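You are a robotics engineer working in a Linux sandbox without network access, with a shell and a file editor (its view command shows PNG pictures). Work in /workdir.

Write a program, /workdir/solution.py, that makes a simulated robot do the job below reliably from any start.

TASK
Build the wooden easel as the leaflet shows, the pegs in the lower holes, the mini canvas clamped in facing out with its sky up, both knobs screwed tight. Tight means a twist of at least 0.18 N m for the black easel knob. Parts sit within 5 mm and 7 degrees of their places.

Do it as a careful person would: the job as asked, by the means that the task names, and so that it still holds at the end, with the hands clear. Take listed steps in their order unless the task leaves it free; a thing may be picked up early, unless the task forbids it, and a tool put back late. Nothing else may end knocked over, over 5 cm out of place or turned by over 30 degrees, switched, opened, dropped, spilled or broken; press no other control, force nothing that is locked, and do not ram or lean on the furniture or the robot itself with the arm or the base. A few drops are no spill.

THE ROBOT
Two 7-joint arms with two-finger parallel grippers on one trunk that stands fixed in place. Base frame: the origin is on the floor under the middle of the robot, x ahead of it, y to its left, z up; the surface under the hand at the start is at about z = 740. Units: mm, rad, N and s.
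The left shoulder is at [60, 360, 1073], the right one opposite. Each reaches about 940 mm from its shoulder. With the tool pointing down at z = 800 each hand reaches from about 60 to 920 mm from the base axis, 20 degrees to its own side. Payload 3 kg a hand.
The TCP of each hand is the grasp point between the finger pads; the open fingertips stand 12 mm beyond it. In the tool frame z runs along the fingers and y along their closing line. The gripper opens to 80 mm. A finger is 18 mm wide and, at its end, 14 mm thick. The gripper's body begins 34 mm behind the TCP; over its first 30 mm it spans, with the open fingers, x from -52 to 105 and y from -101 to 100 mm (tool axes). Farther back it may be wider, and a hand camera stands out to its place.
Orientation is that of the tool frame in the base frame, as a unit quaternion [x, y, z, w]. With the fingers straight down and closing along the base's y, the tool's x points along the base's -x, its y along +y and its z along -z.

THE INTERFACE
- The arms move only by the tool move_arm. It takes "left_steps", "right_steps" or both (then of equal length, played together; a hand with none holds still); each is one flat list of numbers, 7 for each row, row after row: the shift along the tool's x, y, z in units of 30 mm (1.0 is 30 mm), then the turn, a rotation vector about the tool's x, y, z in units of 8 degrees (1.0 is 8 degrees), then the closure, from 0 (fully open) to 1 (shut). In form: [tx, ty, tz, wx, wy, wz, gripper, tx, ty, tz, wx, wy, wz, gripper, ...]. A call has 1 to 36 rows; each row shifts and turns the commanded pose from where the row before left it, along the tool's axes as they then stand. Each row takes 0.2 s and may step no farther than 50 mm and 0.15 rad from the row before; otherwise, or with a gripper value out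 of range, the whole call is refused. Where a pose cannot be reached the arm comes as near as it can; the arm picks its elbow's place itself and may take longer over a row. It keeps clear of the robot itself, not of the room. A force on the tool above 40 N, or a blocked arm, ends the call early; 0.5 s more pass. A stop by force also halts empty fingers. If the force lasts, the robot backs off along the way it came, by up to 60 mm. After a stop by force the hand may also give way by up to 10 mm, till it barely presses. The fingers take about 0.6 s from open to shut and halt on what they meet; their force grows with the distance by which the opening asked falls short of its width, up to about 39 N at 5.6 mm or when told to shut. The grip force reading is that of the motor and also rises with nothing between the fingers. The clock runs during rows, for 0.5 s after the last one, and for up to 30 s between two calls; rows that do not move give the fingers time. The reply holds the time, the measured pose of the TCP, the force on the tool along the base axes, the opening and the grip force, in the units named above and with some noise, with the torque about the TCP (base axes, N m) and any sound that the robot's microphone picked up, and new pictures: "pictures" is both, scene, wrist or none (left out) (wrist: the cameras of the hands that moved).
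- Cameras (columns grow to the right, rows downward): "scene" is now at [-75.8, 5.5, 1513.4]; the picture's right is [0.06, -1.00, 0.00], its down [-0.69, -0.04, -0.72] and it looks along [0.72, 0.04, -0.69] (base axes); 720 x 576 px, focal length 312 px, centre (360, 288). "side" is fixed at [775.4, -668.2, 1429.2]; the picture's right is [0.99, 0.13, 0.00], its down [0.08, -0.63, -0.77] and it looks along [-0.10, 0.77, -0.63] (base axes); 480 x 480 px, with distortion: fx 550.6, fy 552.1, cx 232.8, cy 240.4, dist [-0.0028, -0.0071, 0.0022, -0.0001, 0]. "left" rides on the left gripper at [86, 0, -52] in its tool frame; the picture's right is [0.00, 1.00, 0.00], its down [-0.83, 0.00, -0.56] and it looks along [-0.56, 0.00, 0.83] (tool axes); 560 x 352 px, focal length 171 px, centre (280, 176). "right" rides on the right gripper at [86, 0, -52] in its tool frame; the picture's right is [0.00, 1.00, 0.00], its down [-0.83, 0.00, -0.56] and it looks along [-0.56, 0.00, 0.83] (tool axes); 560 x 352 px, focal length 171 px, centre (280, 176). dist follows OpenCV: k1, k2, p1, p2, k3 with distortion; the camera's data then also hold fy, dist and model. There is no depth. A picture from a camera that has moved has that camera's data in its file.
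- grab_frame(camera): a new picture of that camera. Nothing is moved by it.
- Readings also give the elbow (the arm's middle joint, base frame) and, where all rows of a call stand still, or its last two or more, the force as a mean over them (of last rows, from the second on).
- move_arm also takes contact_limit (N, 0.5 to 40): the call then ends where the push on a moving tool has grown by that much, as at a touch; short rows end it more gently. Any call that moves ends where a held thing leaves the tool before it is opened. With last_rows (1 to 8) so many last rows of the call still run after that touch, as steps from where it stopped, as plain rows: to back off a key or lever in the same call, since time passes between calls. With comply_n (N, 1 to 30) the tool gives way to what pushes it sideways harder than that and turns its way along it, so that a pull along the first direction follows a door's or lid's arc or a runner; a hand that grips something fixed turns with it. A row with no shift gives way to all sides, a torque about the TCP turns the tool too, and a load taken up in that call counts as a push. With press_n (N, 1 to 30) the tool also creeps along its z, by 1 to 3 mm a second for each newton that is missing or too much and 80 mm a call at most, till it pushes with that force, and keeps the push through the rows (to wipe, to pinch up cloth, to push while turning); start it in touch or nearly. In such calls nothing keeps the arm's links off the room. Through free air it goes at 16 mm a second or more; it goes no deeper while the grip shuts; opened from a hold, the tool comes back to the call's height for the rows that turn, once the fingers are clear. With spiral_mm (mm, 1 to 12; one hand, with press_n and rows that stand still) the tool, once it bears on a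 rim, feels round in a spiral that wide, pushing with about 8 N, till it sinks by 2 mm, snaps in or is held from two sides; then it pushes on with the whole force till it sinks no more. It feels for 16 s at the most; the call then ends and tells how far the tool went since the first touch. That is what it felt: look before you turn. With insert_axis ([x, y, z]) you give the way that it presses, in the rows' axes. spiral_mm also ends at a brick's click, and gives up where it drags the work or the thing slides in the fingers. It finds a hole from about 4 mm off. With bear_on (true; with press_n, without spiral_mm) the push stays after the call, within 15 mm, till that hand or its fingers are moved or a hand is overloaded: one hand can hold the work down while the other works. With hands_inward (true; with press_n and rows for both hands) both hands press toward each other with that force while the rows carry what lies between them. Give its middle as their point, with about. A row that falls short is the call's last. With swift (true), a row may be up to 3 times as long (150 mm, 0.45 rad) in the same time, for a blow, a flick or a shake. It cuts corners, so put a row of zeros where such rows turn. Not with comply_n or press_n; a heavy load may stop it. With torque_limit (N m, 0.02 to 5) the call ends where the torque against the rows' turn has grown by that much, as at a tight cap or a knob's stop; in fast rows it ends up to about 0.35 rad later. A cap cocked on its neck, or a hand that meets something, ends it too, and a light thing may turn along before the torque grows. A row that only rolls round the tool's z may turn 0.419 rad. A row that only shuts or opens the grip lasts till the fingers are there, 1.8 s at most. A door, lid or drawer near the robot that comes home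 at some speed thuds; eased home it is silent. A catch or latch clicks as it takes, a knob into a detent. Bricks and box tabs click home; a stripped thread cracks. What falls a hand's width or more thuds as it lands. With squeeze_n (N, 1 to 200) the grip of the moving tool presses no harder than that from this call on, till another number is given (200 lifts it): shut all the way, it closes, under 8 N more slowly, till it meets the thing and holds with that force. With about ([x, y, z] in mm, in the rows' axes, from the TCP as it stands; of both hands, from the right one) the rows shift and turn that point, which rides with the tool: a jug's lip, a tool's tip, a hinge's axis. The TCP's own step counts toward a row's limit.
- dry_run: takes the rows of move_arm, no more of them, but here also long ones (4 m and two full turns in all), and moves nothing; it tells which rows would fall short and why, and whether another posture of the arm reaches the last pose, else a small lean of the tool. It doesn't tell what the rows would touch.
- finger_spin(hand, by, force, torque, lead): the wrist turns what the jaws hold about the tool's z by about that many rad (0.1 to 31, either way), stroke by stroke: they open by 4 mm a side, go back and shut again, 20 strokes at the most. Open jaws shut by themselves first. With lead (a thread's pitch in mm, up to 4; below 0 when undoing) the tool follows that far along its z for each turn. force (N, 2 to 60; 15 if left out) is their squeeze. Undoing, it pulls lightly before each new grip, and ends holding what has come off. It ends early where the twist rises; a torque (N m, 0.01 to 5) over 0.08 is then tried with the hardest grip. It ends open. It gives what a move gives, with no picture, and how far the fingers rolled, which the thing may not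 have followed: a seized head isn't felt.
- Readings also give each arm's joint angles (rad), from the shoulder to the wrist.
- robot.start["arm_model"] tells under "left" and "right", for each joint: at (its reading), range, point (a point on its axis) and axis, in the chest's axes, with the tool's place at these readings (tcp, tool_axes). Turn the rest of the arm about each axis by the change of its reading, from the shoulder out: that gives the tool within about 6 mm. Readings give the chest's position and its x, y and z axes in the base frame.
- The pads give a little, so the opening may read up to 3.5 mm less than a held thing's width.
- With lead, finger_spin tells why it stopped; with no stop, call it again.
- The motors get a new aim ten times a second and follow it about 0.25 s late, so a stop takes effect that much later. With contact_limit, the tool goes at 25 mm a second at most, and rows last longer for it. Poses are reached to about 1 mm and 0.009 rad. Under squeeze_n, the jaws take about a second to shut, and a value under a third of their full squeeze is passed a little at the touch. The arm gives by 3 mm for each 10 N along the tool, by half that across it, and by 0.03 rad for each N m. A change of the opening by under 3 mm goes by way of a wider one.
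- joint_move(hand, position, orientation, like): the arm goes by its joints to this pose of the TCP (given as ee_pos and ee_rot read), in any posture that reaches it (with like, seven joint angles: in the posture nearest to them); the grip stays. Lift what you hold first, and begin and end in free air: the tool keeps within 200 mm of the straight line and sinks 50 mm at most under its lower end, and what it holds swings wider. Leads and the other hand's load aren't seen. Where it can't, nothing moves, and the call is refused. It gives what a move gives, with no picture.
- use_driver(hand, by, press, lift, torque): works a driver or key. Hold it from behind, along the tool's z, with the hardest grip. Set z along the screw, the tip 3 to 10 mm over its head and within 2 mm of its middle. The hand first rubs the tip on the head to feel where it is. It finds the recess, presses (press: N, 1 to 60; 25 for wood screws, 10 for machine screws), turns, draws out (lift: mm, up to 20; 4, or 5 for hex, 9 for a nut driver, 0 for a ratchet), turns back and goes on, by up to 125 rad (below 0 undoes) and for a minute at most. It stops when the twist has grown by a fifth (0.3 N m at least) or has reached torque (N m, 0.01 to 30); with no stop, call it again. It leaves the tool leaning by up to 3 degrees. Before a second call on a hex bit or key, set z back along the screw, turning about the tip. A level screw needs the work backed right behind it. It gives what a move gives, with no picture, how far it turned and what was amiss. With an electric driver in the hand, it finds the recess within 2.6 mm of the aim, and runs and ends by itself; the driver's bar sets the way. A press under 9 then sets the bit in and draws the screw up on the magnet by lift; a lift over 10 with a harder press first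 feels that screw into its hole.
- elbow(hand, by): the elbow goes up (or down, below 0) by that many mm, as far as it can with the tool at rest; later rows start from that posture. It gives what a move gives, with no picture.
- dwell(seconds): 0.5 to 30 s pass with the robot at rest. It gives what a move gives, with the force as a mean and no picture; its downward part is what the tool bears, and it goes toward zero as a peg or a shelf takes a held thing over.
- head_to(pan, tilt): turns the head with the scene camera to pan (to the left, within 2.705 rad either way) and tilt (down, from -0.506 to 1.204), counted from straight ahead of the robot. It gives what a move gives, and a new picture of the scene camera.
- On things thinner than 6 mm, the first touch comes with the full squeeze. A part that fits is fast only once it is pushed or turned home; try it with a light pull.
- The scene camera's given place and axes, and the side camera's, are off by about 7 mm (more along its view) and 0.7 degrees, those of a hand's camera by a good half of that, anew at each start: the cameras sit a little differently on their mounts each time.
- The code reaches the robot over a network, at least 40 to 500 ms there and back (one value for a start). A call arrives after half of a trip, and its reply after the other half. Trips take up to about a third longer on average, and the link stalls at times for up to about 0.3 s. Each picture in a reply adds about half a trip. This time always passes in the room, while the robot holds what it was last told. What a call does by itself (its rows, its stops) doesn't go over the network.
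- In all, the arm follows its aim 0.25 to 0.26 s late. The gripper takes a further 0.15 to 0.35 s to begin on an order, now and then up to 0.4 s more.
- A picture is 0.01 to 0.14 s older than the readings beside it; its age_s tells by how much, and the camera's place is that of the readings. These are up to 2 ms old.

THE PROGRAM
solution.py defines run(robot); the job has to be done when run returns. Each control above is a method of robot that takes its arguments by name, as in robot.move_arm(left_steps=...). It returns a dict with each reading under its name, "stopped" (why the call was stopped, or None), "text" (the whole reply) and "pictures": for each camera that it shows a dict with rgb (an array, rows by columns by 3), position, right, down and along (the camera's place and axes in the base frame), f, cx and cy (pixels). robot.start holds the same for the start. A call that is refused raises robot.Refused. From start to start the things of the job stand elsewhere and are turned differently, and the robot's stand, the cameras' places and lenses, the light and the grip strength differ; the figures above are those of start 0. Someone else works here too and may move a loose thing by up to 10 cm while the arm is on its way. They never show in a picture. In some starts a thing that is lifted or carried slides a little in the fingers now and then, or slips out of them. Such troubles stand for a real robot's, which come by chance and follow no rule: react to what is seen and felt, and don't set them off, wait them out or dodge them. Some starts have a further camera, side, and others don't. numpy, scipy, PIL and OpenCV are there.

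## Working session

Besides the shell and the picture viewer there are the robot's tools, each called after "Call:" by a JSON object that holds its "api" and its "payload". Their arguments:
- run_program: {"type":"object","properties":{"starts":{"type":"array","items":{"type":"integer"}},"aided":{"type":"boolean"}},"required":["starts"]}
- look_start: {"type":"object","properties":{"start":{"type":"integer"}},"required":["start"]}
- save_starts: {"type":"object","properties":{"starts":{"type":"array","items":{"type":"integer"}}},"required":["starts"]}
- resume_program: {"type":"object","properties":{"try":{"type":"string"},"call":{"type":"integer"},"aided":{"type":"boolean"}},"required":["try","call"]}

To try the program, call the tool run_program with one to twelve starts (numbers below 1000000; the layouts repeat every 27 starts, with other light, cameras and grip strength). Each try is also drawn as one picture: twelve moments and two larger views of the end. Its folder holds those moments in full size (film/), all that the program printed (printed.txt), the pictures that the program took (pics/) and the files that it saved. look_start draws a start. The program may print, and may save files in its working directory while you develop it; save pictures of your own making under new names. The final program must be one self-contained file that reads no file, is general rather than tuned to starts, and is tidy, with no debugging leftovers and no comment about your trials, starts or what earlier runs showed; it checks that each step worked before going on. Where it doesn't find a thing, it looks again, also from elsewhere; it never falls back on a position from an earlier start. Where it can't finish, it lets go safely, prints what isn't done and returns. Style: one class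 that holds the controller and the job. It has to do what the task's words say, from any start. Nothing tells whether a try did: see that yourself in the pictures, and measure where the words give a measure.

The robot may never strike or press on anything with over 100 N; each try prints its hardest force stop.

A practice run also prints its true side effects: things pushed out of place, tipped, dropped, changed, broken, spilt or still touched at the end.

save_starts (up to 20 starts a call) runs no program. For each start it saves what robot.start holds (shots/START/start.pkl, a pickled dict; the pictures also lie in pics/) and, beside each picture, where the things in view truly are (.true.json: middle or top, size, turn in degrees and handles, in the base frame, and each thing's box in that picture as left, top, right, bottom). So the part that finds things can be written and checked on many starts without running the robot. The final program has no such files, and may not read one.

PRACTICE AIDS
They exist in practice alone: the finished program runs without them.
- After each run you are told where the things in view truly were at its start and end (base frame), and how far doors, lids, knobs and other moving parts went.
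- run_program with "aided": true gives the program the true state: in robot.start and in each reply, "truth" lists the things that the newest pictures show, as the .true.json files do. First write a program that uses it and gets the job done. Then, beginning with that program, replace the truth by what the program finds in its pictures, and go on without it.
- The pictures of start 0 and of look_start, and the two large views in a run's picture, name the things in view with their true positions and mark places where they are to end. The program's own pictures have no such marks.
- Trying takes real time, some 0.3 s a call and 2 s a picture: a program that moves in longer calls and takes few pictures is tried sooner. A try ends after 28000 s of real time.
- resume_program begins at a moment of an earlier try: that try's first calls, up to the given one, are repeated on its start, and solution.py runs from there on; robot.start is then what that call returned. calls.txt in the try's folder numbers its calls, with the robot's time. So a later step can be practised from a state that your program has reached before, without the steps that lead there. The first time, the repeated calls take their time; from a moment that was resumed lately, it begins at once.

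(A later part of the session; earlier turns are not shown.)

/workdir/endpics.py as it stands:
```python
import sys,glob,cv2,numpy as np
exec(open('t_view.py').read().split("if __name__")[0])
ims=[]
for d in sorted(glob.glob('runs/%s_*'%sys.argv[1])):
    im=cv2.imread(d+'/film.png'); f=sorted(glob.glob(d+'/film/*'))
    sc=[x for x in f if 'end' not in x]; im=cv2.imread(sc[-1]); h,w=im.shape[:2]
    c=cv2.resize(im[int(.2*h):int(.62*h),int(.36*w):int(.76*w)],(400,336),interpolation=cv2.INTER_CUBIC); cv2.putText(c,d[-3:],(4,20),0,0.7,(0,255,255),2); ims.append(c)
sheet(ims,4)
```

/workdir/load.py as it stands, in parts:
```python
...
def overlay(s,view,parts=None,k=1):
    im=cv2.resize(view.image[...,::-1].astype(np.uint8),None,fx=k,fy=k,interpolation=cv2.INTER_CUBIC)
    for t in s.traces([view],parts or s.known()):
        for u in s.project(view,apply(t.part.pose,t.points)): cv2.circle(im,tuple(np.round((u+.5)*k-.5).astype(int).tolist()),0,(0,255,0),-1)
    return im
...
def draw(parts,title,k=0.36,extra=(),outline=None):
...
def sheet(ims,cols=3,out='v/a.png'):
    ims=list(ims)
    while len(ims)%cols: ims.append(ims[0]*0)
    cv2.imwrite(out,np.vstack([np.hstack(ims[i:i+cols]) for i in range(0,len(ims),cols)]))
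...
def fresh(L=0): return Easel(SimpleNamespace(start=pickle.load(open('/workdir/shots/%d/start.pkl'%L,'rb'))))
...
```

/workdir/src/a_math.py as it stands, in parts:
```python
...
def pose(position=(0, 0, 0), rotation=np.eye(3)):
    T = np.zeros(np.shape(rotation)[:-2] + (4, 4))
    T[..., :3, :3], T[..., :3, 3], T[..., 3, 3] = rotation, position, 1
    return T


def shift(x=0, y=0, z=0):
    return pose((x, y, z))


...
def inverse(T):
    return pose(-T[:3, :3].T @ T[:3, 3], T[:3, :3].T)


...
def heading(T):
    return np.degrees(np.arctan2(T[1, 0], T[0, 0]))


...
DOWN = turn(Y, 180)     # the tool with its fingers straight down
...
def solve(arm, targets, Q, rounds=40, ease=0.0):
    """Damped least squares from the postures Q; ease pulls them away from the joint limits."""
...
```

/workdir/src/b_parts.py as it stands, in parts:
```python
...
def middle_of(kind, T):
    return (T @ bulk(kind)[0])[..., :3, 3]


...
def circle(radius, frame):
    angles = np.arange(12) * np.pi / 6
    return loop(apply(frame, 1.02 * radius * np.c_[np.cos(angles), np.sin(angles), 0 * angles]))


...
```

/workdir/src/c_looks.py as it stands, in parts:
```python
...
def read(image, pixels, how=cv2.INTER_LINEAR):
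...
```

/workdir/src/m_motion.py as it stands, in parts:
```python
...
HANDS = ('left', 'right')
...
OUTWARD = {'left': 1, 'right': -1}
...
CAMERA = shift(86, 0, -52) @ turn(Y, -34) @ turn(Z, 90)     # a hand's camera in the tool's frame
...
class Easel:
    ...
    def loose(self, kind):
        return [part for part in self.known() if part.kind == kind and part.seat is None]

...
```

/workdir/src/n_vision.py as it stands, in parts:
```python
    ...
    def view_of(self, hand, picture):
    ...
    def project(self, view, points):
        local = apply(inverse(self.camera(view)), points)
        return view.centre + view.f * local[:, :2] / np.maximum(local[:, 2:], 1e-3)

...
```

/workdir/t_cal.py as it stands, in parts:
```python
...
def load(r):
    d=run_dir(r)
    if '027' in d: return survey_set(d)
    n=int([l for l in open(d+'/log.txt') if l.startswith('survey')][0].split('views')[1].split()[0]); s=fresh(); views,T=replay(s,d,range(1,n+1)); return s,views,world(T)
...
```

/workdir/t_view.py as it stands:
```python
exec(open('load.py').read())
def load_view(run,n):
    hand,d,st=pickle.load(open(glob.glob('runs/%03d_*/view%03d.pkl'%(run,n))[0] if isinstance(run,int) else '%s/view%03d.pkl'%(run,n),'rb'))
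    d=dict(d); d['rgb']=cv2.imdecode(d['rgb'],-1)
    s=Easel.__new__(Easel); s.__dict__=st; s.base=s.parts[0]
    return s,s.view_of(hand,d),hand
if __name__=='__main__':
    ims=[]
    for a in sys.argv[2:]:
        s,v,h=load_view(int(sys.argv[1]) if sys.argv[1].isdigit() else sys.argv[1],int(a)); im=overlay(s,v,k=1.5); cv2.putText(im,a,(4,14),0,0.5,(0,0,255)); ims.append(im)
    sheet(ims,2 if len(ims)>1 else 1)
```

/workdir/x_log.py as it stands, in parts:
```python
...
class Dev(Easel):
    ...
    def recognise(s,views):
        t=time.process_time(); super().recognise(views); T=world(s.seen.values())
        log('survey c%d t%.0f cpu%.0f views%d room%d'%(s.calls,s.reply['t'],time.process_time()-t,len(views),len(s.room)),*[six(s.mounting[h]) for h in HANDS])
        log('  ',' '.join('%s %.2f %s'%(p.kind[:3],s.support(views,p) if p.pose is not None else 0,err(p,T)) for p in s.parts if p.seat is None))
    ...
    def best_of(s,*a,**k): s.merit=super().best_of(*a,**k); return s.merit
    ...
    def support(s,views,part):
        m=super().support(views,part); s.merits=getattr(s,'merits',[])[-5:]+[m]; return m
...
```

Call:
{"api": "run_program", "payload": {"starts": [234,235,236,237,238,239,240,241,243,244,245,246]}}

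```text
start 234: the program ran to its end; ended at 1578 s after 681 calls; force stops 0; side effects: none; picture: runs/046_start234/film.png
truly, at the start (base frame, mm): easel base middle [779.0, -52.0, 770.0], turned -177.0 degrees; easel upright middle [548.0, -23.0, 748.0], turned 92.0 degrees; ledge peg middle [761.0, -189.0, 764.0], turned -56.0 degrees; easel upright middle [613.0, -10.0, 748.0], turned 90.0 degrees; ledge peg middle [678.0, -269.0, 764.0], turned 98.0 degrees; brush trough middle [578.0, 248.0, 747.0], turned -87.0 degrees; canvas ledge middle [684.0, 303.0, 751.0], turned -101.0 degrees; dark canvas clamp middle [777.0, 241.0, 751.0], turned 91.0 degrees; crown rail middle [882.0, 359.0, 746.0], turned 90.0 degrees; mini canvas middle [873.0, -294.0, 815.0], turned -111.0 degrees; black easel knob middle [597.0, -282.0, 782.0], turned -64.0 degrees; black easel knob middle [618.0, -325.0, 782.0], turned -64.0 degrees; fittings block middle [589.0, -264.0, 760.0], turned -64.0 degrees; black canvas cradle middle [632.0, -517.0, 748.0], turned -90.0 degrees; slotted canvas block middle [873.0, -294.0, 757.0], turned -111.0 degrees; black canvas cradle middle [632.0, -587.0, 748.0], turned -90.0 degrees
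truly, at the end (base frame, mm): easel base middle [609.0, -10.0, 770.0], turned -90.0 degrees; easel upright middle [637.0, -70.0, 895.0], turned -90.0 degrees; ledge peg middle [621.0, 50.0, 829.0], turned 92.0 degrees; easel upright middle [637.0, 50.0, 895.0], turned -92.0 degrees; ledge peg middle [622.0, -70.0, 828.0], turned -89.0 degrees; brush trough middle [606.0, -10.0, 806.0], turned -90.0 degrees; canvas ledge middle [619.0, -10.0, 847.0], turned -90.0 degrees; dark canvas clamp middle [641.0, -10.0, 981.0], turned -90.0 degrees; crown rail middle [655.0, -11.0, 1006.0], turned -90.0 degrees; mini canvas middle [623.0, -12.0, 915.0], turned -90.0 degrees; black easel knob middle [657.0, -70.0, 1022.0], turned -117.0 degrees; black easel knob middle [657.0, 50.0, 1022.0], turned 149.0 degrees; fittings block middle [588.0, -263.0, 760.0], turned -64.0 degrees; black canvas cradle middle [632.0, -517.0, 748.0], turned -90.0 degrees; black canvas cradle middle [632.0, -587.0, 748.0], turned -90.0 degrees
Trouble: the ledge is not where it was
The easel is built.

start 235: the program ran to its end; ended at 1874 s after 975 calls; force stops 0; side effects: none; picture: runs/046_start235/film.png
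truly, at the start (base frame, mm): easel base middle [785.0, -8.0, 770.0], turned 119.0 degrees; easel upright middle [564.0, -16.0, 748.0], turned 82.0 degrees; ledge peg middle [586.0, -205.0, 764.0], turned -152.0 degrees; easel upright middle [623.0, 6.0, 748.0], turned 94.0 degrees; ledge peg middle [822.0, -189.0, 764.0], turned -125.0 degrees; brush trough middle [577.0, 296.0, 747.0], turned -92.0 degrees; canvas ledge middle [697.0, 305.0, 751.0], turned -87.0 degrees; dark canvas clamp middle [775.0, 258.0, 751.0], turned -90.0 degrees; crown rail middle [903.0, 372.0, 746.0], turned 68.0 degrees; mini canvas middle [761.0, -290.0, 815.0], turned -73.0 degrees; black easel knob middle [633.0, -353.0, 782.0], turned -107.0 degrees; black easel knob middle [619.0, -399.0, 782.0], turned -107.0 degrees; fittings block middle [639.0, -334.0, 760.0], turned -107.0 degrees; slotted canvas block middle [761.0, -290.0, 757.0], turned -73.0 degrees; black canvas cradle middle [632.0, -517.0, 748.0], turned -90.0 degrees
truly, at the end (base frame, mm): easel base middle [611.0, -11.0, 770.0], turned -90.0 degrees; easel upright middle [640.0, 49.0, 895.0], turned -90.0 degrees; ledge peg middle [624.0, -71.0, 829.0], turned -81.0 degrees; easel upright middle [640.0, -70.0, 895.0], turned -89.0 degrees; ledge peg middle [624.0, 50.0, 828.0], turned -95.0 degrees; brush trough middle [608.0, -10.0, 806.0], turned -90.0 degrees; canvas ledge middle [622.0, -11.0, 847.0], turned -90.0 degrees; dark canvas clamp middle [646.0, -11.0, 981.0], turned -90.0 degrees; crown rail middle [660.0, -11.0, 1005.0], turned 90.0 degrees; mini canvas middle [627.0, -10.0, 915.0], turned -90.0 degrees; black easel knob middle [663.0, -70.0, 1021.0], turned 88.0 degrees; black easel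 knob middle [738.0, -553.0, 750.0], turned 177.0 degrees; fittings block middle [639.0, -334.0, 760.0], turned -107.0 degrees; black canvas cradle middle [632.0, -517.0, 748.0], turned -90.0 degrees; black canvas cradle middle [632.0, -587.0, 748.0], turned -90.0 degrees
Trouble: the ledge slipped out of the fingers
Trouble: the crown slipped out of the fingers
Trouble: the knob slipped out of the fingers
Trouble: the knob is not to be seen
Trouble: the knob is not to be seen
Trouble: the knob is not to be seen
Trouble: the knob is not to be seen
Trouble: the knob is not to be seen
Trouble: the knob is not to be seen
Trouble: the knob is not to be seen
Trouble: the knob is not to be seen
Not done: fitting the knob, centring the canvas, pushing the pegs home, the last look

start 236: the program ran to its end; ended at 1513 s after 697 calls; force stops 0; side effects: none; picture: runs/046_start236/film.png
truly, at the start (base frame, mm): easel base middle [753.0, 22.0, 770.0], turned -94.0 degrees; easel upright middle [560.0, -46.0, 748.0], turned 93.0 degrees; ledge peg middle [743.0, -139.0, 764.0], turned 129.0 degrees; easel upright middle [623.0, 4.0, 748.0], turned 90.0 degrees; ledge peg middle [853.0, -159.0, 764.0], turned 39.0 degrees; brush trough middle [587.0, 278.0, 747.0], turned -96.0 degrees; canvas ledge middle [684.0, 305.0, 751.0], turned -91.0 degrees; dark canvas clamp middle [788.0, 339.0, 751.0], turned 85.0 degrees; crown rail middle [861.0, 268.0, 746.0], turned -90.0 degrees; mini canvas middle [796.0, -286.0, 815.0], turned -67.0 degrees; black easel knob middle [623.0, -293.0, 782.0], turned -126.0 degrees; black easel knob middle [595.0, -332.0, 782.0], turned -126.0 degrees; fittings block middle [635.0, -277.0, 760.0], turned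 -126.0 degrees; slotted canvas block middle [796.0, -286.0, 757.0], turned -67.0 degrees; black canvas cradle middle [632.0, -517.0, 748.0], turned -90.0 degrees; black canvas cradle middle [632.0, -587.0, 748.0], turned -90.0 degrees
truly, at the end (base frame, mm): easel base middle [609.0, -10.0, 770.0], turned -90.0 degrees; easel upright middle [639.0, -69.0, 895.0], turned -90.0 degrees; ledge peg middle [622.0, -69.0, 828.0], turned -95.0 degrees; easel upright middle [639.0, 50.0, 895.0], turned -91.0 degrees; ledge peg middle [623.0, 50.0, 829.0], turned -103.0 degrees; brush trough middle [607.0, -9.0, 806.0], turned -90.0 degrees; canvas ledge middle [621.0, -10.0, 847.0], turned -90.0 degrees; dark canvas clamp middle [645.0, -10.0, 981.0], turned -90.0 degrees; crown rail middle [659.0, -10.0, 1005.0], turned 90.0 degrees; mini canvas middle [626.0, -10.0, 915.0], turned -90.0 degrees; black easel knob middle [661.0, -69.0, 1021.0], turned -150.0 degrees; black easel knob middle [661.0, 50.0, 1021.0], turned -59.0 degrees; black canvas cradle middle [632.0, -517.0, 748.0], turned -90.0 degrees; fittings block middle [635.0, -276.0, 760.0], turned -127.0 degrees; black canvas cradle middle [632.0, -587.0, 748.0], turned -90.0 degrees
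Trouble: the peg does not sit in its place
The easel is built.

start 237: the program ran to its end; ended at 1439 s after 617 calls; force stops 0; side effects: none; picture: runs/046_start237/film.png
truly, at the start (base frame, mm): easel base middle [777.0, 26.0, 770.0], turned -114.0 degrees; easel upright middle [565.0, 56.0, 748.0], turned 93.0 degrees; ledge peg middle [650.0, -396.0, 764.0], turned -111.0 degrees; easel upright middle [617.0, 32.0, 748.0], turned 95.0 degrees; ledge peg middle [591.0, -173.0, 764.0], turned 174.0 degrees; brush trough middle [589.0, 370.0, 747.0], turned -82.0 degrees; canvas ledge middle [695.0, 358.0, 751.0], turned -91.0 degrees; dark canvas clamp middle [787.0, 312.0, 751.0], turned -83.0 degrees; crown rail middle [862.0, 333.0, 746.0], turned -90.0 degrees; mini canvas middle [810.0, -237.0, 815.0], turned -67.0 degrees; black easel knob middle [654.0, -257.0, 782.0], turned -94.0 degrees; black easel knob middle [650.0, -305.0, 782.0], turned -94.0 degrees; fittings block middle [655.0, -237.0, 760.0], turned -94.0 degrees; slotted canvas block middle [810.0, -237.0, 757.0], turned -67.0 degrees; black canvas cradle middle [632.0, -467.0, 748.0], turned -90.0 degrees
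truly, at the end (base frame, mm): easel base middle [609.0, -12.0, 770.0], turned -90.0 degrees; easel upright middle [637.0, 48.0, 895.0], turned -92.0 degrees; ledge peg middle [622.0, -71.0, 828.0], turned -83.0 degrees; easel upright middle [637.0, -71.0, 895.0], turned -90.0 degrees; ledge peg middle [622.0, 48.0, 828.0], turned -88.0 degrees; brush trough middle [607.0, -11.0, 806.0], turned -90.0 degrees; canvas ledge middle [620.0, -12.0, 847.0], turned -90.0 degrees; dark canvas clamp middle [642.0, -11.0, 981.0], turned -90.0 degrees; crown rail middle [656.0, -11.0, 1006.0], turned 90.0 degrees; mini canvas middle [624.0, -10.0, 915.0], turned -90.0 degrees; black easel knob middle [658.0, -71.0, 1021.0], turned -152.0 degrees; black easel knob middle [658.0, 48.0, 1021.0], turned 58.0 degrees; black canvas cradle middle [632.0, -467.0, 748.0], turned -90.0 degrees; black canvas cradle middle [632.0, -537.0, 748.0], turned -90.0 degrees; fittings block middle [656.0, -237.0, 760.0], turned -94.0 degrees; long molding middle [595.0, -693.0, 757.0], turned -90.0 degrees
The easel is built.

start 238: the program ran to its end; ended at 1585 s after 719 calls; force stops 0; side effects: none; picture: runs/046_start238/film.png
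truly, at the start (base frame, mm): easel base middle [757.0, 77.0, 770.0], turned -101.0 degrees; easel upright middle [577.0, 115.0, 748.0], turned 99.0 degrees; ledge peg middle [898.0, 83.0, 764.0], turned 54.0 degrees; easel upright middle [628.0, 100.0, 748.0], turned 90.0 degrees; ledge peg middle [665.0, -91.0, 764.0], turned -52.0 degrees; brush trough middle [606.0, 381.0, 747.0], turned -89.0 degrees; canvas ledge middle [695.0, 369.0, 751.0], turned -90.0 degrees; dark canvas clamp middle [799.0, 333.0, 751.0], turned 89.0 degrees; crown rail middle [919.0, 308.0, 746.0], turned -65.0 degrees; mini canvas middle [775.0, -204.0, 815.0], turned -69.0 degrees; black easel knob middle [653.0, -250.0, 782.0], turned -91.0 degrees; black easel knob middle [652.0, -298.0, 782.0], turned -91.0 degrees; fittings block middle [653.0, -230.0, 760.0], turned -91.0 degrees; slotted canvas block middle [775.0, -204.0, 757.0], turned -69.0 degrees; black canvas cradle middle [632.0, -417.0, 748.0], turned -90.0 degrees; black canvas cradle middle [632.0, -487.0, 748.0], turned -90.0 degrees
truly, at the end (base frame, mm): easel base middle [609.0, 10.0, 770.0], turned -90.0 degrees; easel upright middle [638.0, 70.0, 895.0], turned -91.0 degrees; ledge peg middle [622.0, 70.0, 829.0], turned -65.0 degrees; easel upright middle [637.0, -50.0, 895.0], turned -90.0 degrees; ledge peg middle [621.0, -49.0, 829.0], turned 91.0 degrees; brush trough middle [607.0, 10.0, 806.0], turned -90.0 degrees; canvas ledge middle [620.0, 10.0, 847.0], turned -90.0 degrees; dark canvas clamp middle [643.0, 10.0, 981.0], turned -90.0 degrees; crown rail middle [657.0, 10.0, 1005.0], turned -90.0 degrees; mini canvas middle [624.0, 13.0, 915.0], turned -90.0 degrees; black easel knob middle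 [659.0, -50.0, 1021.0], turned -91.0 degrees; black easel knob middle [659.0, 70.0, 1021.0], turned 124.0 degrees; black canvas cradle middle [632.0, -417.0, 748.0], turned -90.0 degrees; black canvas cradle middle [632.0, -487.0, 748.0], turned -90.0 degrees; long molding middle [595.0, -643.0, 757.0], turned -90.0 degrees; fittings block middle [653.0, -230.0, 760.0], turned -91.0 degrees
Trouble: the ledge is not where it was
The easel is built.

start 239: the program ran to its end; ended at 2154 s after 941 calls; force stops 0; side effects: none; picture: runs/046_start239/film.png
truly, at the start (base frame, mm): easel base middle [774.0, -35.0, 770.0], turned -102.0 degrees; easel upright middle [554.0, -21.0, 748.0], turned 90.0 degrees; ledge peg middle [640.0, -189.0, 764.0], turned -39.0 degrees; easel upright middle [621.0, 32.0, 748.0], turned 97.0 degrees; ledge peg middle [806.0, -431.0, 764.0], turned -118.0 degrees; brush trough middle [581.0, 314.0, 747.0], turned 93.0 degrees; canvas ledge middle [683.0, 309.0, 751.0], turned -99.0 degrees; dark canvas clamp middle [819.0, 256.0, 751.0], turned -85.0 degrees; crown rail middle [921.0, 244.0, 746.0], turned 69.0 degrees; mini canvas middle [791.0, -274.0, 815.0], turned -87.0 degrees; black easel knob middle [678.0, -370.0, 782.0], turned -95.0 degrees; black easel knob middle [674.0, -418.0, 782.0], turned -95.0 degrees; fittings block middle [679.0, -350.0, 760.0], turned -95.0 degrees; slotted canvas block middle [791.0, -274.0, 757.0], turned -87.0 degrees; black canvas cradle middle [632.0, -517.0, 748.0], turned -90.0 degrees
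truly, at the end (base frame, mm): easel base middle [611.0, -9.0, 770.0], turned -90.0 degrees; easel upright middle [639.0, 51.0, 895.0], turned -91.0 degrees; ledge peg middle [625.0, -69.0, 828.0], turned 89.0 degrees; easel upright middle [640.0, -68.0, 895.0], turned -90.0 degrees; ledge peg middle [623.0, 51.0, 829.0], turned 115.0 degrees; brush trough middle [609.0, -9.0, 806.0], turned -90.0 degrees; canvas ledge middle [622.0, -9.0, 847.0], turned -89.0 degrees; dark canvas clamp middle [645.0, -9.0, 981.0], turned -89.0 degrees; crown rail middle [659.0, -9.0, 1005.0], turned -89.0 degrees; mini canvas middle [626.0, -8.0, 915.0], turned -89.0 degrees; black easel knob middle [661.0, -68.0, 1021.0], turned -118.0 degrees; black easel knob middle [660.0, 51.0, 1021.0], turned 119.0 degrees; black canvas cradle middle [632.0, -517.0, 748.0], turned -90.0 degrees; fittings block middle [679.0, -348.0, 760.0], turned -95.0 degrees; black canvas cradle middle [632.0, -587.0, 748.0], turned -90.0 degrees
Trouble: the upright is not where it was
Trouble: the trough slipped out of the fingers
The easel is built.

start 240: the program ran to its end; ended at 1764 s after 805 calls; force stops 0; side effects: none; picture: runs/046_start240/film.png
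truly, at the start (base frame, mm): easel base middle [776.0, -20.0, 770.0], turned -68.0 degrees; easel upright middle [556.0, -47.0, 748.0], turned 94.0 degrees; ledge peg middle [624.0, -175.0, 764.0], turned -127.0 degrees; easel upright middle [622.0, 6.0, 748.0], turned 91.0 degrees; ledge peg middle [665.0, -295.0, 764.0], turned 112.0 degrees; brush trough middle [581.0, 287.0, 747.0], turned 95.0 degrees; canvas ledge middle [688.0, 262.0, 751.0], turned -89.0 degrees; dark canvas clamp middle [771.0, 237.0, 751.0], turned -81.0 degrees; crown rail middle [851.0, 301.0, 746.0], turned 99.0 degrees; mini canvas middle [800.0, -300.0, 815.0], turned -74.0 degrees; black easel knob middle [584.0, -313.0, 782.0], turned -107.0 degrees; black easel knob middle [570.0, -359.0, 782.0], turned -107.0 degrees; fittings block middle [590.0, -294.0, 760.0], turned -107.0 degrees; slotted canvas block middle [800.0, -300.0, 757.0], turned -74.0 degrees; black canvas cradle middle [632.0, -517.0, 748.0], turned -90.0 degrees
truly, at the end (base frame, mm): easel base middle [609.0, -10.0, 770.0], turned -90.0 degrees; easel upright middle [638.0, -70.0, 895.0], turned -90.0 degrees; ledge peg middle [622.0, -69.0, 828.0], turned -69.0 degrees; easel upright middle [637.0, 50.0, 895.0], turned -92.0 degrees; ledge peg middle [622.0, 50.0, 828.0], turned -88.0 degrees; brush trough middle [607.0, -10.0, 806.0], turned -90.0 degrees; canvas ledge middle [620.0, -10.0, 847.0], turned -90.0 degrees; dark canvas clamp middle [642.0, -10.0, 981.0], turned -89.0 degrees; crown rail middle [656.0, -10.0, 1006.0], turned 91.0 degrees; mini canvas middle [624.0, -10.0, 915.0], turned -89.0 degrees; black easel knob middle [658.0, -69.0, 1022.0], turned 107.0 degrees; black easel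 knob middle [657.0, 50.0, 1022.0], turned -47.0 degrees; fittings block middle [589.0, -296.0, 760.0], turned -107.0 degrees; black canvas cradle middle [632.0, -517.0, 748.0], turned -90.0 degrees; black canvas cradle middle [632.0, -587.0, 748.0], turned -90.0 degrees
Trouble: the peg slipped out of the fingers
Trouble: the ledge slipped out of the fingers
The easel is built.

start 241: the program ran to its end; ended at 1596 s after 691 calls; force stops 0; side effects: none; picture: runs/046_start241/film.png
truly, at the start (base frame, mm): easel base middle [779.0, -23.0, 770.0], turned -105.0 degrees; easel upright middle [567.0, 2.0, 748.0], turned 98.0 degrees; ledge peg middle [698.0, -228.0, 764.0], turned 13.0 degrees; easel upright middle [621.0, 18.0, 748.0], turned 90.0 degrees; ledge peg middle [740.0, -373.0, 764.0], turned -84.0 degrees; brush trough middle [571.0, 321.0, 747.0], turned -81.0 degrees; canvas ledge middle [690.0, 333.0, 751.0], turned -83.0 degrees; dark canvas clamp middle [783.0, 287.0, 751.0], turned -89.0 degrees; crown rail middle [852.0, 308.0, 746.0], turned -93.0 degrees; mini canvas middle [859.0, -313.0, 815.0], turned -100.0 degrees; black easel knob middle [600.0, -327.0, 782.0], turned -66.0 degrees; black easel knob middle [620.0, -371.0, 782.0], turned -66.0 degrees; fittings block middle [592.0, -309.0, 760.0], turned -66.0 degrees
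truly, at the end (base frame, mm): easel base middle [611.0, -10.0, 770.0], turned -90.0 degrees; easel upright middle [640.0, 49.0, 895.0], turned -90.0 degrees; ledge peg middle [624.0, -70.0, 829.0], turned -117.0 degrees; easel upright middle [640.0, -70.0, 895.0], turned -90.0 degrees; ledge peg middle [624.0, 50.0, 828.0], turned 91.0 degrees; brush trough middle [609.0, -10.0, 806.0], turned -90.0 degrees; canvas ledge middle [623.0, -10.0, 847.0], turned -90.0 degrees; dark canvas clamp middle [646.0, -11.0, 981.0], turned -90.0 degrees; crown rail middle [660.0, -10.0, 1005.0], turned 91.0 degrees; mini canvas middle [627.0, -11.0, 915.0], turned -90.0 degrees; black easel knob middle [662.0, -70.0, 1021.0], turned -124.0 degrees; black easel knob middle [662.0, 49.0, 1021.0], turned 150.0 degrees; fittings block middle [591.0, -307.0, 760.0], turned -66.0 degrees; black canvas cradle middle [632.0, -517.0, 748.0], turned -90.0 degrees; black canvas cradle middle [632.0, -587.0, 748.0], turned -90.0 degrees
Trouble: the upright is not where it was
The easel is built.

start 243: the program ran to its end; ended at 1612 s after 667 calls; force stops 0; side effects: none; picture: runs/046_start243/film.png
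truly, at the start (base frame, mm): easel base middle [800.0, 64.0, 770.0], turned -90.0 degrees; easel upright middle [559.0, 66.0, 748.0], turned 87.0 degrees; ledge peg middle [731.0, -98.0, 764.0], turned -132.0 degrees; easel upright middle [676.0, 37.0, 748.0], turned 91.0 degrees; ledge peg middle [798.0, -120.0, 764.0], turned -162.0 degrees; brush trough middle [586.0, 340.0, 747.0], turned -89.0 degrees; canvas ledge middle [671.0, 336.0, 751.0], turned -90.0 degrees; dark canvas clamp middle [750.0, 328.0, 751.0], turned 83.0 degrees; crown rail middle [908.0, 277.0, 746.0], turned -53.0 degrees; mini canvas middle [755.0, -250.0, 815.0], turned -110.0 degrees; black easel knob middle [612.0, -234.0, 782.0], turned -64.0 degrees; black easel knob middle [633.0, -277.0, 782.0], turned -64.0 degrees; fittings block middle [604.0, -216.0, 760.0], turned -64.0 degrees; slotted canvas block middle [755.0, -250.0, 757.0], turned -110.0 degrees
truly, at the end (base frame, mm): easel base middle [613.0, 24.0, 770.0], turned -90.0 degrees; easel upright middle [641.0, 84.0, 895.0], turned -91.0 degrees; ledge peg middle [626.0, -37.0, 828.0], turned -86.0 degrees; easel upright middle [642.0, -36.0, 895.0], turned -90.0 degrees; ledge peg middle [626.0, 83.0, 829.0], turned -90.0 degrees; brush trough middle [611.0, 24.0, 806.0], turned -90.0 degrees; canvas ledge middle [624.0, 23.0, 847.0], turned -89.0 degrees; dark canvas clamp middle [646.0, 24.0, 981.0], turned -89.0 degrees; crown rail middle [661.0, 25.0, 1006.0], turned -90.0 degrees; mini canvas middle [628.0, 23.0, 915.0], turned -89.0 degrees; black easel knob middle [663.0, -36.0, 1021.0], turned -92.0 degrees; black easel knob middle [662.0, 84.0, 1021.0], turned 177.0 degrees; black canvas cradle middle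 [632.0, -467.0, 748.0], turned -90.0 degrees; black canvas cradle middle [632.0, -537.0, 748.0], turned -90.0 degrees; fittings block middle [604.0, -216.0, 760.0], turned -64.0 degrees; long molding middle [595.0, -693.0, 757.0], turned -90.0 degrees
The easel is built.

start 244: the program ran to its end; ended at 1265 s after 636 calls; force stops 0; side effects: none; picture: runs/046_start244/film.png
truly, at the start (base frame, mm): easel base middle [781.0, -15.0, 770.0], turned -76.0 degrees; easel upright middle [581.0, 3.0, 748.0], turned 95.0 degrees; ledge peg middle [850.0, -177.0, 764.0], turned -3.0 degrees; easel upright middle [639.0, 3.0, 748.0], turned 86.0 degrees; ledge peg middle [691.0, -288.0, 764.0], turned -72.0 degrees; brush trough middle [588.0, 294.0, 747.0], turned 76.0 degrees; canvas ledge middle [690.0, 275.0, 751.0], turned -90.0 degrees; dark canvas clamp middle [772.0, 282.0, 751.0], turned -89.0 degrees; crown rail middle [832.0, 280.0, 746.0], turned -92.0 degrees; mini canvas middle [806.0, -298.0, 815.0], turned -76.0 degrees; black easel knob middle [547.0, -306.0, 782.0], turned -91.0 degrees; black easel knob middle [546.0, -354.0, 782.0], turned -91.0 degrees; fittings block middle [547.0, -286.0, 760.0], turned -91.0 degrees; slotted canvas block middle [806.0, -298.0, 757.0], turned -76.0 degrees; black canvas cradle middle [632.0, -517.0, 748.0], turned -90.0 degrees
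truly, at the end (base frame, mm): easel base middle [609.0, -11.0, 770.0], turned -90.0 degrees; easel upright middle [674.0, 579.0, 748.0], turned -180.0 degrees; ledge peg middle [760.0, -191.0, 747.0], turned -122.0 degrees; easel upright middle [677.0, 520.0, 748.0], turned -180.0 degrees; ledge peg middle [691.0, -288.0, 764.0], turned -72.0 degrees; brush trough middle [588.0, 294.0, 747.0], turned 76.0 degrees; canvas ledge middle [690.0, 275.0, 751.0], turned -90.0 degrees; dark canvas clamp middle [772.0, 282.0, 751.0], turned -89.0 degrees; crown rail middle [832.0, 280.0, 746.0], turned -92.0 degrees; mini canvas middle [828.0, -385.0, 813.0], turned -76.0 degrees; black easel knob middle [547.0, -306.0, 782.0], turned -91.0 degrees; black easel knob middle [546.0, -354.0, 782.0], turned -91.0 degrees; fittings block middle [547.0, -286.0, 760.0], turned -91.0 degrees; black canvas cradle middle [632.0, -517.0, 748.0], turned -90.0 degrees; black canvas cradle middle [632.0, -587.0, 748.0], turned -90.0 degrees
Trouble: the canvas is not where it was
Trouble: the canvas is not where it was
Trouble: the peg slipped out of the fingers
Trouble: the canvas is not where it was
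Trouble: no hand gets at a peg
Trouble: no hand gets at a peg
Trouble: no hand gets at a peg
Trouble: no hand gets at a peg
Trouble: no hand gets at a peg
Not done: gathering the pegs, fitting the upright, fitting the upright, fitting the trough, fitting the peg, fitting the peg, fitting the ledge, fitting the canvas, fitting the clamp, fitting the crown, fitting the knob, pushing the pegs home, fitting the knob, centring the canvas, pushing the pegs home, the last look

start 245: the program ran to its end; ended at 1497 s after 676 calls; force stops 0; side effects: none; picture: runs/046_start245/film.png
truly, at the start (base frame, mm): easel base middle [777.0, -17.0, 770.0], turned -7.0 degrees; easel upright middle [573.0, 68.0, 748.0], turned 88.0 degrees; ledge peg middle [669.0, -202.0, 764.0], turned 76.0 degrees; easel upright middle [620.0, -6.0, 748.0], turned 87.0 degrees; ledge peg middle [836.0, -141.0, 764.0], turned 123.0 degrees; brush trough middle [608.0, 369.0, 747.0], turned -94.0 degrees; canvas ledge middle [695.0, 217.0, 751.0], turned -90.0 degrees; dark canvas clamp middle [784.0, 244.0, 751.0], turned -86.0 degrees; crown rail middle [900.0, 222.0, 746.0], turned -55.0 degrees; mini canvas middle [797.0, -249.0, 815.0], turned -123.0 degrees; black easel knob middle [616.0, -313.0, 782.0], turned -86.0 degrees; black easel knob middle [619.0, -361.0, 782.0], turned -86.0 degrees; fittings block middle [614.0, -293.0, 760.0], turned -86.0 degrees; slotted canvas block middle [797.0, -249.0, 757.0], turned -123.0 degrees; black canvas cradle middle [632.0, -517.0, 748.0], turned -90.0 degrees
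truly, at the end (base frame, mm): easel base middle [611.0, -39.0, 770.0], turned -90.0 degrees; easel upright middle [640.0, -99.0, 895.0], turned -90.0 degrees; ledge peg middle [625.0, 21.0, 828.0], turned -121.0 degrees; easel upright middle [641.0, 20.0, 895.0], turned -90.0 degrees; ledge peg middle [623.0, -99.0, 829.0], turned 97.0 degrees; brush trough middle [609.0, -39.0, 806.0], turned -90.0 degrees; canvas ledge middle [623.0, -39.0, 847.0], turned -90.0 degrees; dark canvas clamp middle [646.0, -39.0, 981.0], turned -90.0 degrees; crown rail middle [659.0, -40.0, 1006.0], turned -90.0 degrees; mini canvas middle [627.0, -39.0, 915.0], turned -90.0 degrees; black easel knob middle [662.0, 20.0, 1021.0], turned 133.0 degrees; black easel knob middle [661.0, -99.0, 1021.0], turned -83.0 degrees; fittings block middle [614.0, -293.0, 760.0], turned -86.0 degrees; black canvas cradle middle [632.0, -517.0, 748.0], turned -90.0 degrees; black canvas cradle middle [632.0, -587.0, 748.0], turned -90.0 degrees
The easel is built.

start 246: the program ran to its end; ended at 1871 s after 862 calls; force stops 0; side effects: none; picture: runs/046_start246/film.png
truly, at the start (base frame, mm): easel base middle [778.0, -4.0, 770.0], turned 77.0 degrees; easel upright middle [576.0, -18.0, 748.0], turned 98.0 degrees; ledge peg middle [548.0, -209.0, 764.0], turned 82.0 degrees; easel upright middle [645.0, -15.0, 748.0], turned 89.0 degrees; ledge peg middle [650.0, -184.0, 764.0], turned -1.0 degrees; brush trough middle [585.0, 405.0, 747.0], turned -75.0 degrees; canvas ledge middle [698.0, 289.0, 751.0], turned -88.0 degrees; dark canvas clamp middle [820.0, 254.0, 751.0], turned -82.0 degrees; crown rail middle [892.0, 276.0, 746.0], turned 91.0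 degrees; mini canvas middle [737.0, -315.0, 815.0], turned -63.0 degrees; black easel knob middle [615.0, -323.0, 782.0], turned -84.0 degrees; black easel knob middle [620.0, -371.0, 782.0], turned -84.0 degrees; fittings block middle [613.0, -303.0, 760.0], turned -84.0 degrees; slotted canvas block middle [737.0, -315.0, 757.0], turned -63.0 degrees
truly, at the end (base frame, mm): easel base middle [609.0, -12.0, 770.0], turned -90.0 degrees; easel upright middle [639.0, -71.0, 895.0], turned -90.0 degrees; ledge peg middle [622.0, 49.0, 828.0], turned 58.0 degrees; easel upright middle [638.0, 48.0, 895.0], turned -91.0 degrees; ledge peg middle [622.0, -71.0, 829.0], turned 89.0 degrees; brush trough middle [607.0, -12.0, 806.0], turned -90.0 degrees; canvas ledge middle [621.0, -12.0, 847.0], turned -90.0 degrees; dark canvas clamp middle [644.0, -12.0, 981.0], turned -90.0 degrees; crown rail middle [659.0, -11.0, 1005.0], turned 90.0 degrees; mini canvas middle [625.0, -9.0, 915.0], turned -90.0 degrees; black easel knob middle [661.0, -71.0, 1021.0], turned -81.0 degrees; black easel knob middle [660.0, 48.0, 1021.0], turned 131.0 degrees; fittings block middle [613.0, -303.0, 760.0], turned -84.0 degrees; black canvas cradle middle [632.0, -517.0, 748.0], turned -90.0 degrees; black canvas cradle middle [632.0, -587.0, 748.0], turned -90.0 degrees
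Trouble: the upright is not where it was
Trouble: the peg is not where it was
The easel is built.
```

```bash
cd /workdir; pgrep -f t_mc.py | wc -l; grep -c " ok " v/mc.txt; grep -v " ok [0-9]*s$" v/mc.txt | cut -c1-200 | head -40; tail -1 v/mc.txt; ls runs/046_start244 runs/046_start244/pics | head -30; ls runs/046_start244/pics | wc -l; cat runs/046_start244/pics/$(ls runs/046_start244/pics | grep json | sed -n 20p) | head -c 600; grep -n "grab\|joint" runs/046_start244/calls.txt | awk '{printf "%s:%s ",$1,substr($4,1,1)}' | sed 's/[0-9]*:\([0-9]*:\)/\1/g' | head -c 1500
```

```text
0
296
1 base run
0 base run
3 base run
2 base run
4 base run
5 base run
7 base run
6 base run
8 base run
10 base run
9 base run
12 fit_part peg>671,-468 FAIL 33s no hand gets at the peg@fit_part
11 base run
12 base run
13 base run
14 base run
15 fit_part crown>975,237 FAIL 35s no hand gets at the crown@fit_part
15 base run
16 fit_part crown>975,354 FAIL 26s no hand gets at the crown@fit_part
16 base run
18 base run
17 fit_part crown>1011,433 FAIL 21s no hand gets at the crown@fit_part
17 base run
19 fit_part peg>902,-165 FAIL 32s no hand gets at the peg@fit_part
19 base run
20 base run
21 base run
23 fit_part crown>997,210 FAIL 20s no hand gets at the crown@fit_part
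23 base run
24 base run
22 base run
25 base run
26 base run
26 base run
runs/046_start244:
calls.txt
film
film.png
pics
printed.txt
solution.py

runs/046_start244/pics:
000_left.json
000_left.png
000_right.json
000_right.png
000_scene.json
000_scene.png
000_side.json
000_side.png
006_left.json
006_left.png
009_left.json
009_left.png
013_left.json
013_left.png
017_left.json
017_left.png
020_left.json
020_left.png
024_left.json
024_left.png
032_right.json
310
{"position": [642.0, 52.7, 882.9], "right": [0.9977, -0.0678, -0.0031], "down": [-0.067, -0.9918, 0.1089], "along": [-0.0104, -0.1085, -0.9941], "f": 171.2, "cx": 280.0, "cy": 176.0, "age_s": 0.038}5:g 8:g 11:g 14:g 17:g 20:g 23:j 26:g 29:g 32:g 35:g 38:g 41:g 46:g 53:g 61:g 66:g 73:g 81:g 86:g 95:g 107:g 112:g 120:g 128:g 131:g 134:g 137:g 140:g 143:g 146:j 149:g 152:g 155:g 158:g 161:g 164:g 167:j 170:g 178:g 186:g 189:g 192:g 195:g 198:g 201:g 204:j 207:g 210:g 213:g 216:g 219:g 222:g 225:j 228:g 238:g 246:g 249:j 252:g 271:g 274:g 277:g 280:g 283:g 286:g 289:j 292:g 295:g 298:g 301:g 304:g 307:g 312:g 317:g 322:g 327:g 332:g 337:g 342:g 347:g 352:g 358:g 365:g 370:g 377:g 385:g 388:j 391:g 394:g 397:g 400:g 403:g 406:g 409:j 412:g 415:g 418:g 421:g 424:g 427:g 430:j 433:g 436:g 439:g 442:g 445:g 448:g 453:g 456:g 459:g 462:g 465:g 468:g 471:j 474:g 477:g 480:g 483:g 486:g 489:g 492:j 495:g 498:g 501:g 504:g 507:g 510:g 515:g 518:g 521:g 524:g 527:g 530:g 533:j 536:g 539:g 542:g 545:g 548:g 551:g 554:j 557:g 560:g 563:g 566:g 569:g 572:g 577:g 580:g 583:g 586:g 589:g 592:g 597:g 600:g 603:g 606:g 609:g 612:g 615:j 618:g 621:g 624:g 627:g 630:g 633:g 636:j 
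```

View /workdir/runs/046_start244/film.png

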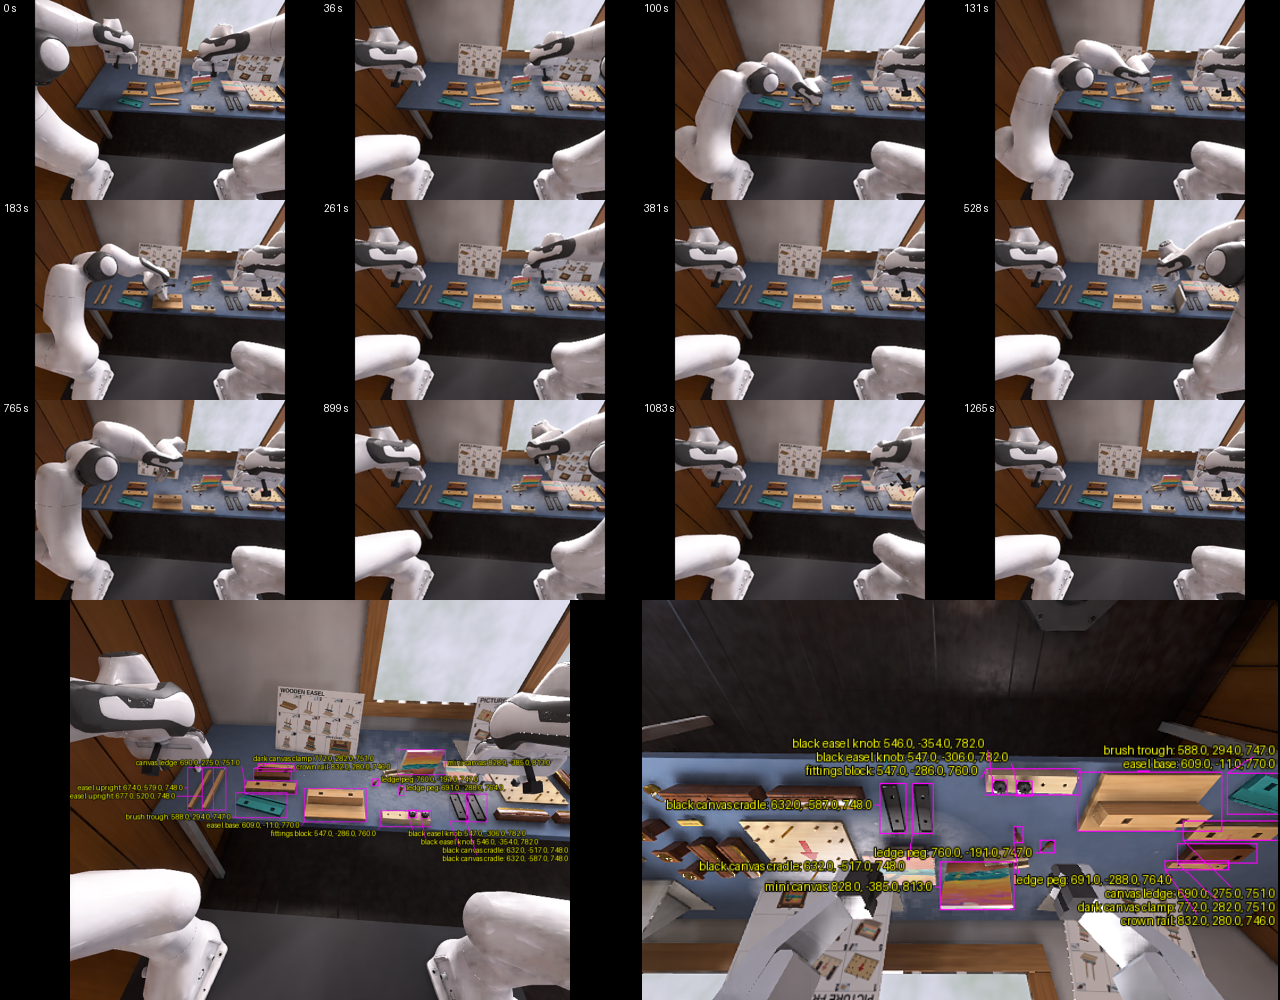

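```bash
cd /workdir && export OMP_NUM_THREADS=1 OPENBLAS_NUM_THREADS=1 && python endpics.py 046 && cp v/a.png v/c.png; ls runs/046_start244/pics/*.png | xargs -n1 basename | sed 's/_left.png/l/; s/_right.png/r/' | tr '\n' ' '; echo; ls runs/046_start235/pics/*.png | xargs -n1 basename | sed 's/_left.png/l/; s/_right.png/r/' | tail -30 | tr '\n' ' '; grep -n "" runs/046_start244/calls.txt | sed -n '118,124p;168,174p' | cut -c1-80
```

```text
000l 000r 000_scene.png 000_side.png 006l 009l 013l 017l 020l 024l 032r 035r 039r 043r 046r 050r 057l 065l 075l 082l 090l 099l 106l 116l 129l 136r 144r 153l 157l 160l 163l 167l 170l 177r 180r 183r 186r 190r 193r 200r 208r 217l 220l 223l 226l 230l 233l 239r 242r 246r 249r 252r 255r 263r 273r 282r 289r 309l 312l 315l 318l 321l 325l 331r 334r 337r 340r 343r 347r 352r 358r 363r 368r 374l 379l 384l 390l 396r 402r 409r 415r 422r 430r 436l 439l 443l 446l 449l 452l 458r 461r 464r 467r 470r 474r 480l 484l 487l 490l 493l 496l 501r 504r 507r 510r 513r 517r 523l 526l 530l 533l 536l 539l 545r 548r 551r 554r 557r 560r 566l 569l 572l 575l 578l 581l 587r 590r 593r 596r 599r 602r 609l 612l 615l 618l 621l 625l 630r 633r 636r 639r 642r 645r 651l 654l 657l 660l 663l 666l 672r 675r 678r 681r 684r 687r 
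895l 898l 901l 907r 910r 913r 916r 919r 925l 928l 931l 934l 937l 940l 946r 949r 952r 955r 958r 963l 966l 969l 972l 975l 981r 984r 987r 990r 993r 996r 118:118 218.4 s move_arm
119:119 219.5 s move_arm
120:120 219.6 s grab_frame
121:121 220.8 s move_arm
122:122 222.2 s move_arm
123:123 223.2 s move_arm
124:124 227.4 s move_arm
168:168 305.3 s move_arm
169:169 306.5 s move_arm
170:170 306.6 s grab_frame
171:171 307.4 s move_arm
172:172 308.2 s move_arm
173:173 309.0 s move_arm
174:174 309.8 s move_arm
```

View /workdir/v/c.png

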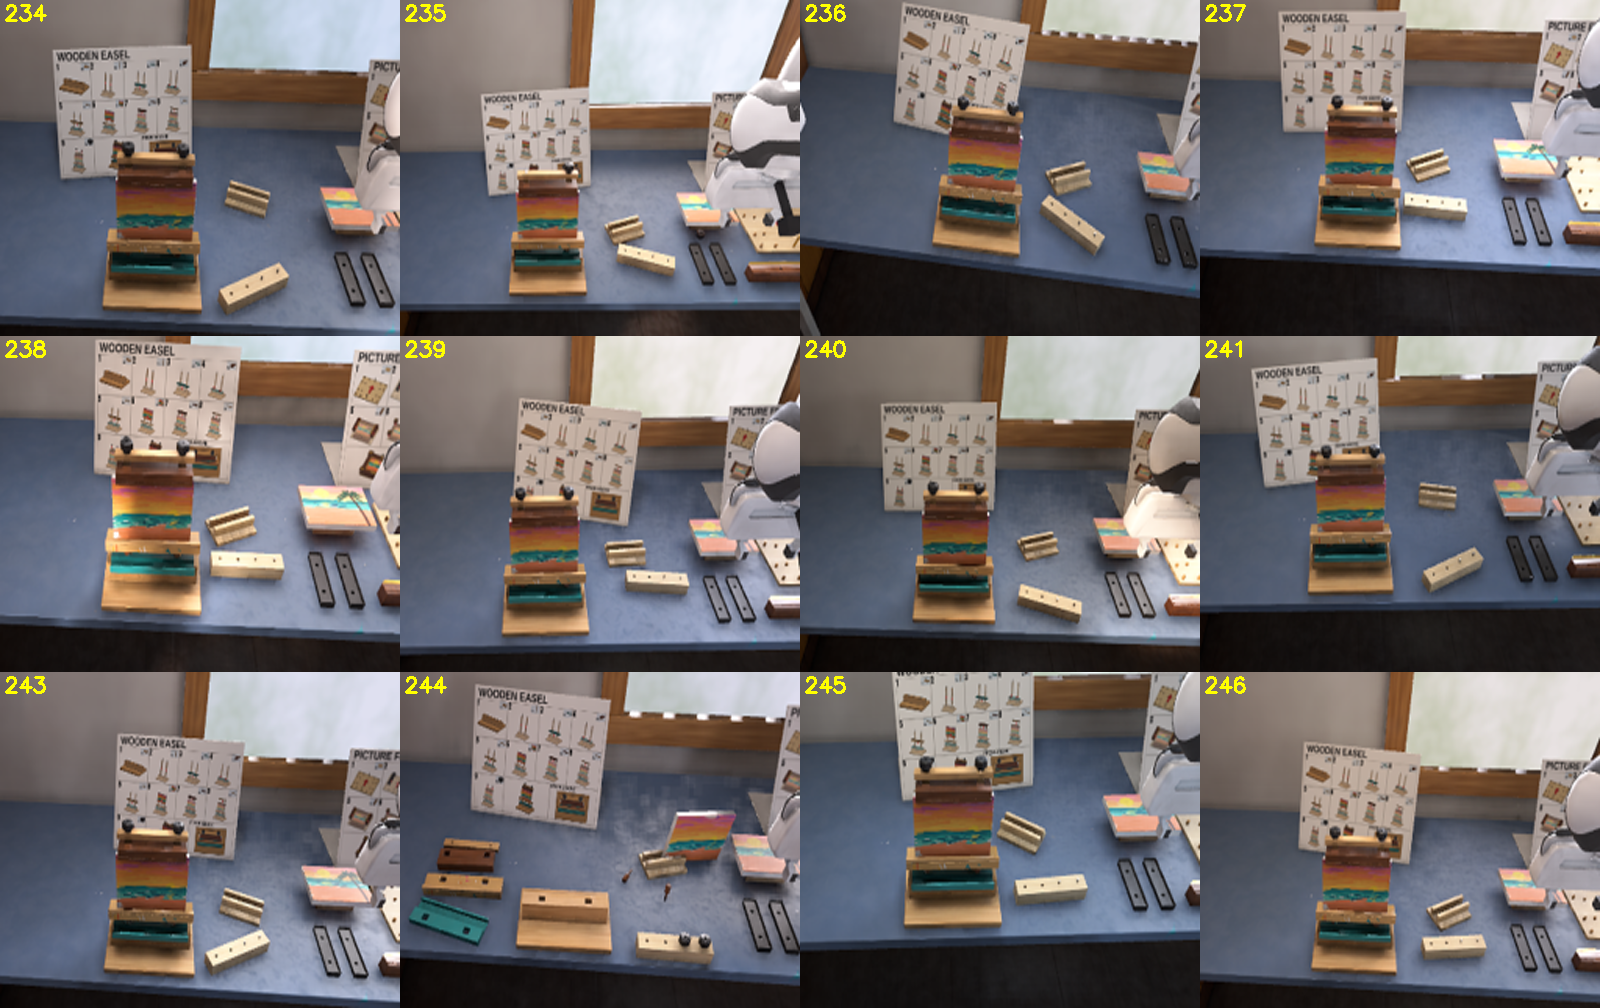

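```bash
cd /workdir && export OMP_NUM_THREADS=1 OPENBLAS_NUM_THREADS=1 && cat > t_pics.py <<'E'
exec(open('t_st.py').read())
import json,os
def pics(d): return sorted((int(os.path.basename(f).split('_')[0]),f) for f in glob.glob(d+'/pics/*_[lr]*.png') if not os.path.basename(f).startswith('000'))
def views_of(s,d,a,b,width=80):
    out=[]
    for n,f in pics(d):
        if a<=n<=b:
            h='left' if 'left' in os.path.basename(f) else 'right'; p=json.load(open(f[:-3]+'json')); p['rgb']=cv2.imread(f)[...,::-1]
            for o in HANDS: s.tool[o]=s.aim[o]=shift(430,430*OUTWARD[o],1070)@DOWN; s.joints[o]=solve(s.arm[o],s.tool[o],[0,0,0,2.2,0,1,0])[0][0]; s.width[o]=80
            keep=s.tool[h]; s.tool[h]=pose(p['position'],np.c_[p['right'],p['down'],p['along']])@inverse(CAMERA); s.width[h]=width
            out.append(s.view_of(h,p)); s.tool[h]=keep; s.width[h]=80
    return out
def P(p): return None if p.pose is None else (middle_of(p.kind,p.pose).round().tolist(),round(heading(p.pose)),p.pose[2,:3].round(2).tolist())
E
cat > t_244.py <<'E'
exec(open('t_pics.py').read())
d='runs/046_start244'; s=fresh(1); V=views_of(s,d,1,50); s.surveys=1; s.recognise(V)
c=s.loose('canvas')[0]; st=s.loose('stand')[0]; print('first',P(c),P(st),s.support(V,c)); ims=[overlay(s,V[10],[c,st]),overlay(s,V[11],[c,st])]
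C=c.pose
for n in (136,144,200,208):
    c.pose=C; v=views_of(s,d,n,n,34); m=s.best_of(v,c,[c.pose],least=0); print(n,m,P(c)); ims.append(overlay(s,v[0],[c,st]))
sheet(ims,2); pickle.dump(s.__dict__,open('v/s244.pkl','wb'))
E
cat > t_235.py <<'E'
exec(open('t_pics.py').read())
d='runs/046_start235'; s=fresh(19); L=pics(d); V=views_of(s,d,1,L[11][0]); s.surveys=1; s.recognise(V); pickle.dump(s.__dict__,open('v/s235.pkl','wb'))
V=views_of(s,d,981,996); k=s.loose('knob')[0]; k.pose=shift(738,-553,740); ims=[]
for v in V:
    u=s.project(v,np.array([[738,-553,750.]]))[0]; im=v.image[...,::-1].astype(np.uint8).copy(); cv2.circle(im,tuple(u.astype(int).tolist()),16,(0,0,255)); ims.append(im)
ims.append(cv2.resize(draw(s.parts,'',0.6,s.room,s.outline)[:, 320:],(560,352))); sheet(ims[:3]+ims[4:],2,'v/b.png')
E
python t_244.py & python t_235.py; wait
```

```text
first ([806.0, -298.0, 815.0], -76, [0.0, 0.0, 1.0]) ([806.0, -298.0, 746.0], -76, [0.0, 0.0, 1.0]) 0.8937086755210982
136 0.8869991171673968 ([806.0, -298.0, 815.0], -76, [0.0, 0.0, 1.0])
144 0.3031095346728388 ([805.0, -301.0, 815.0], -76, [0.0, 0.0, 1.0])
200 0.8933414075956013 ([806.0, -298.0, 815.0], -76, [0.0, 0.0, 1.0])
208 0.33797995655310825 ([805.0, -294.0, 815.0], -76, [0.0, 0.0, 1.0])
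```

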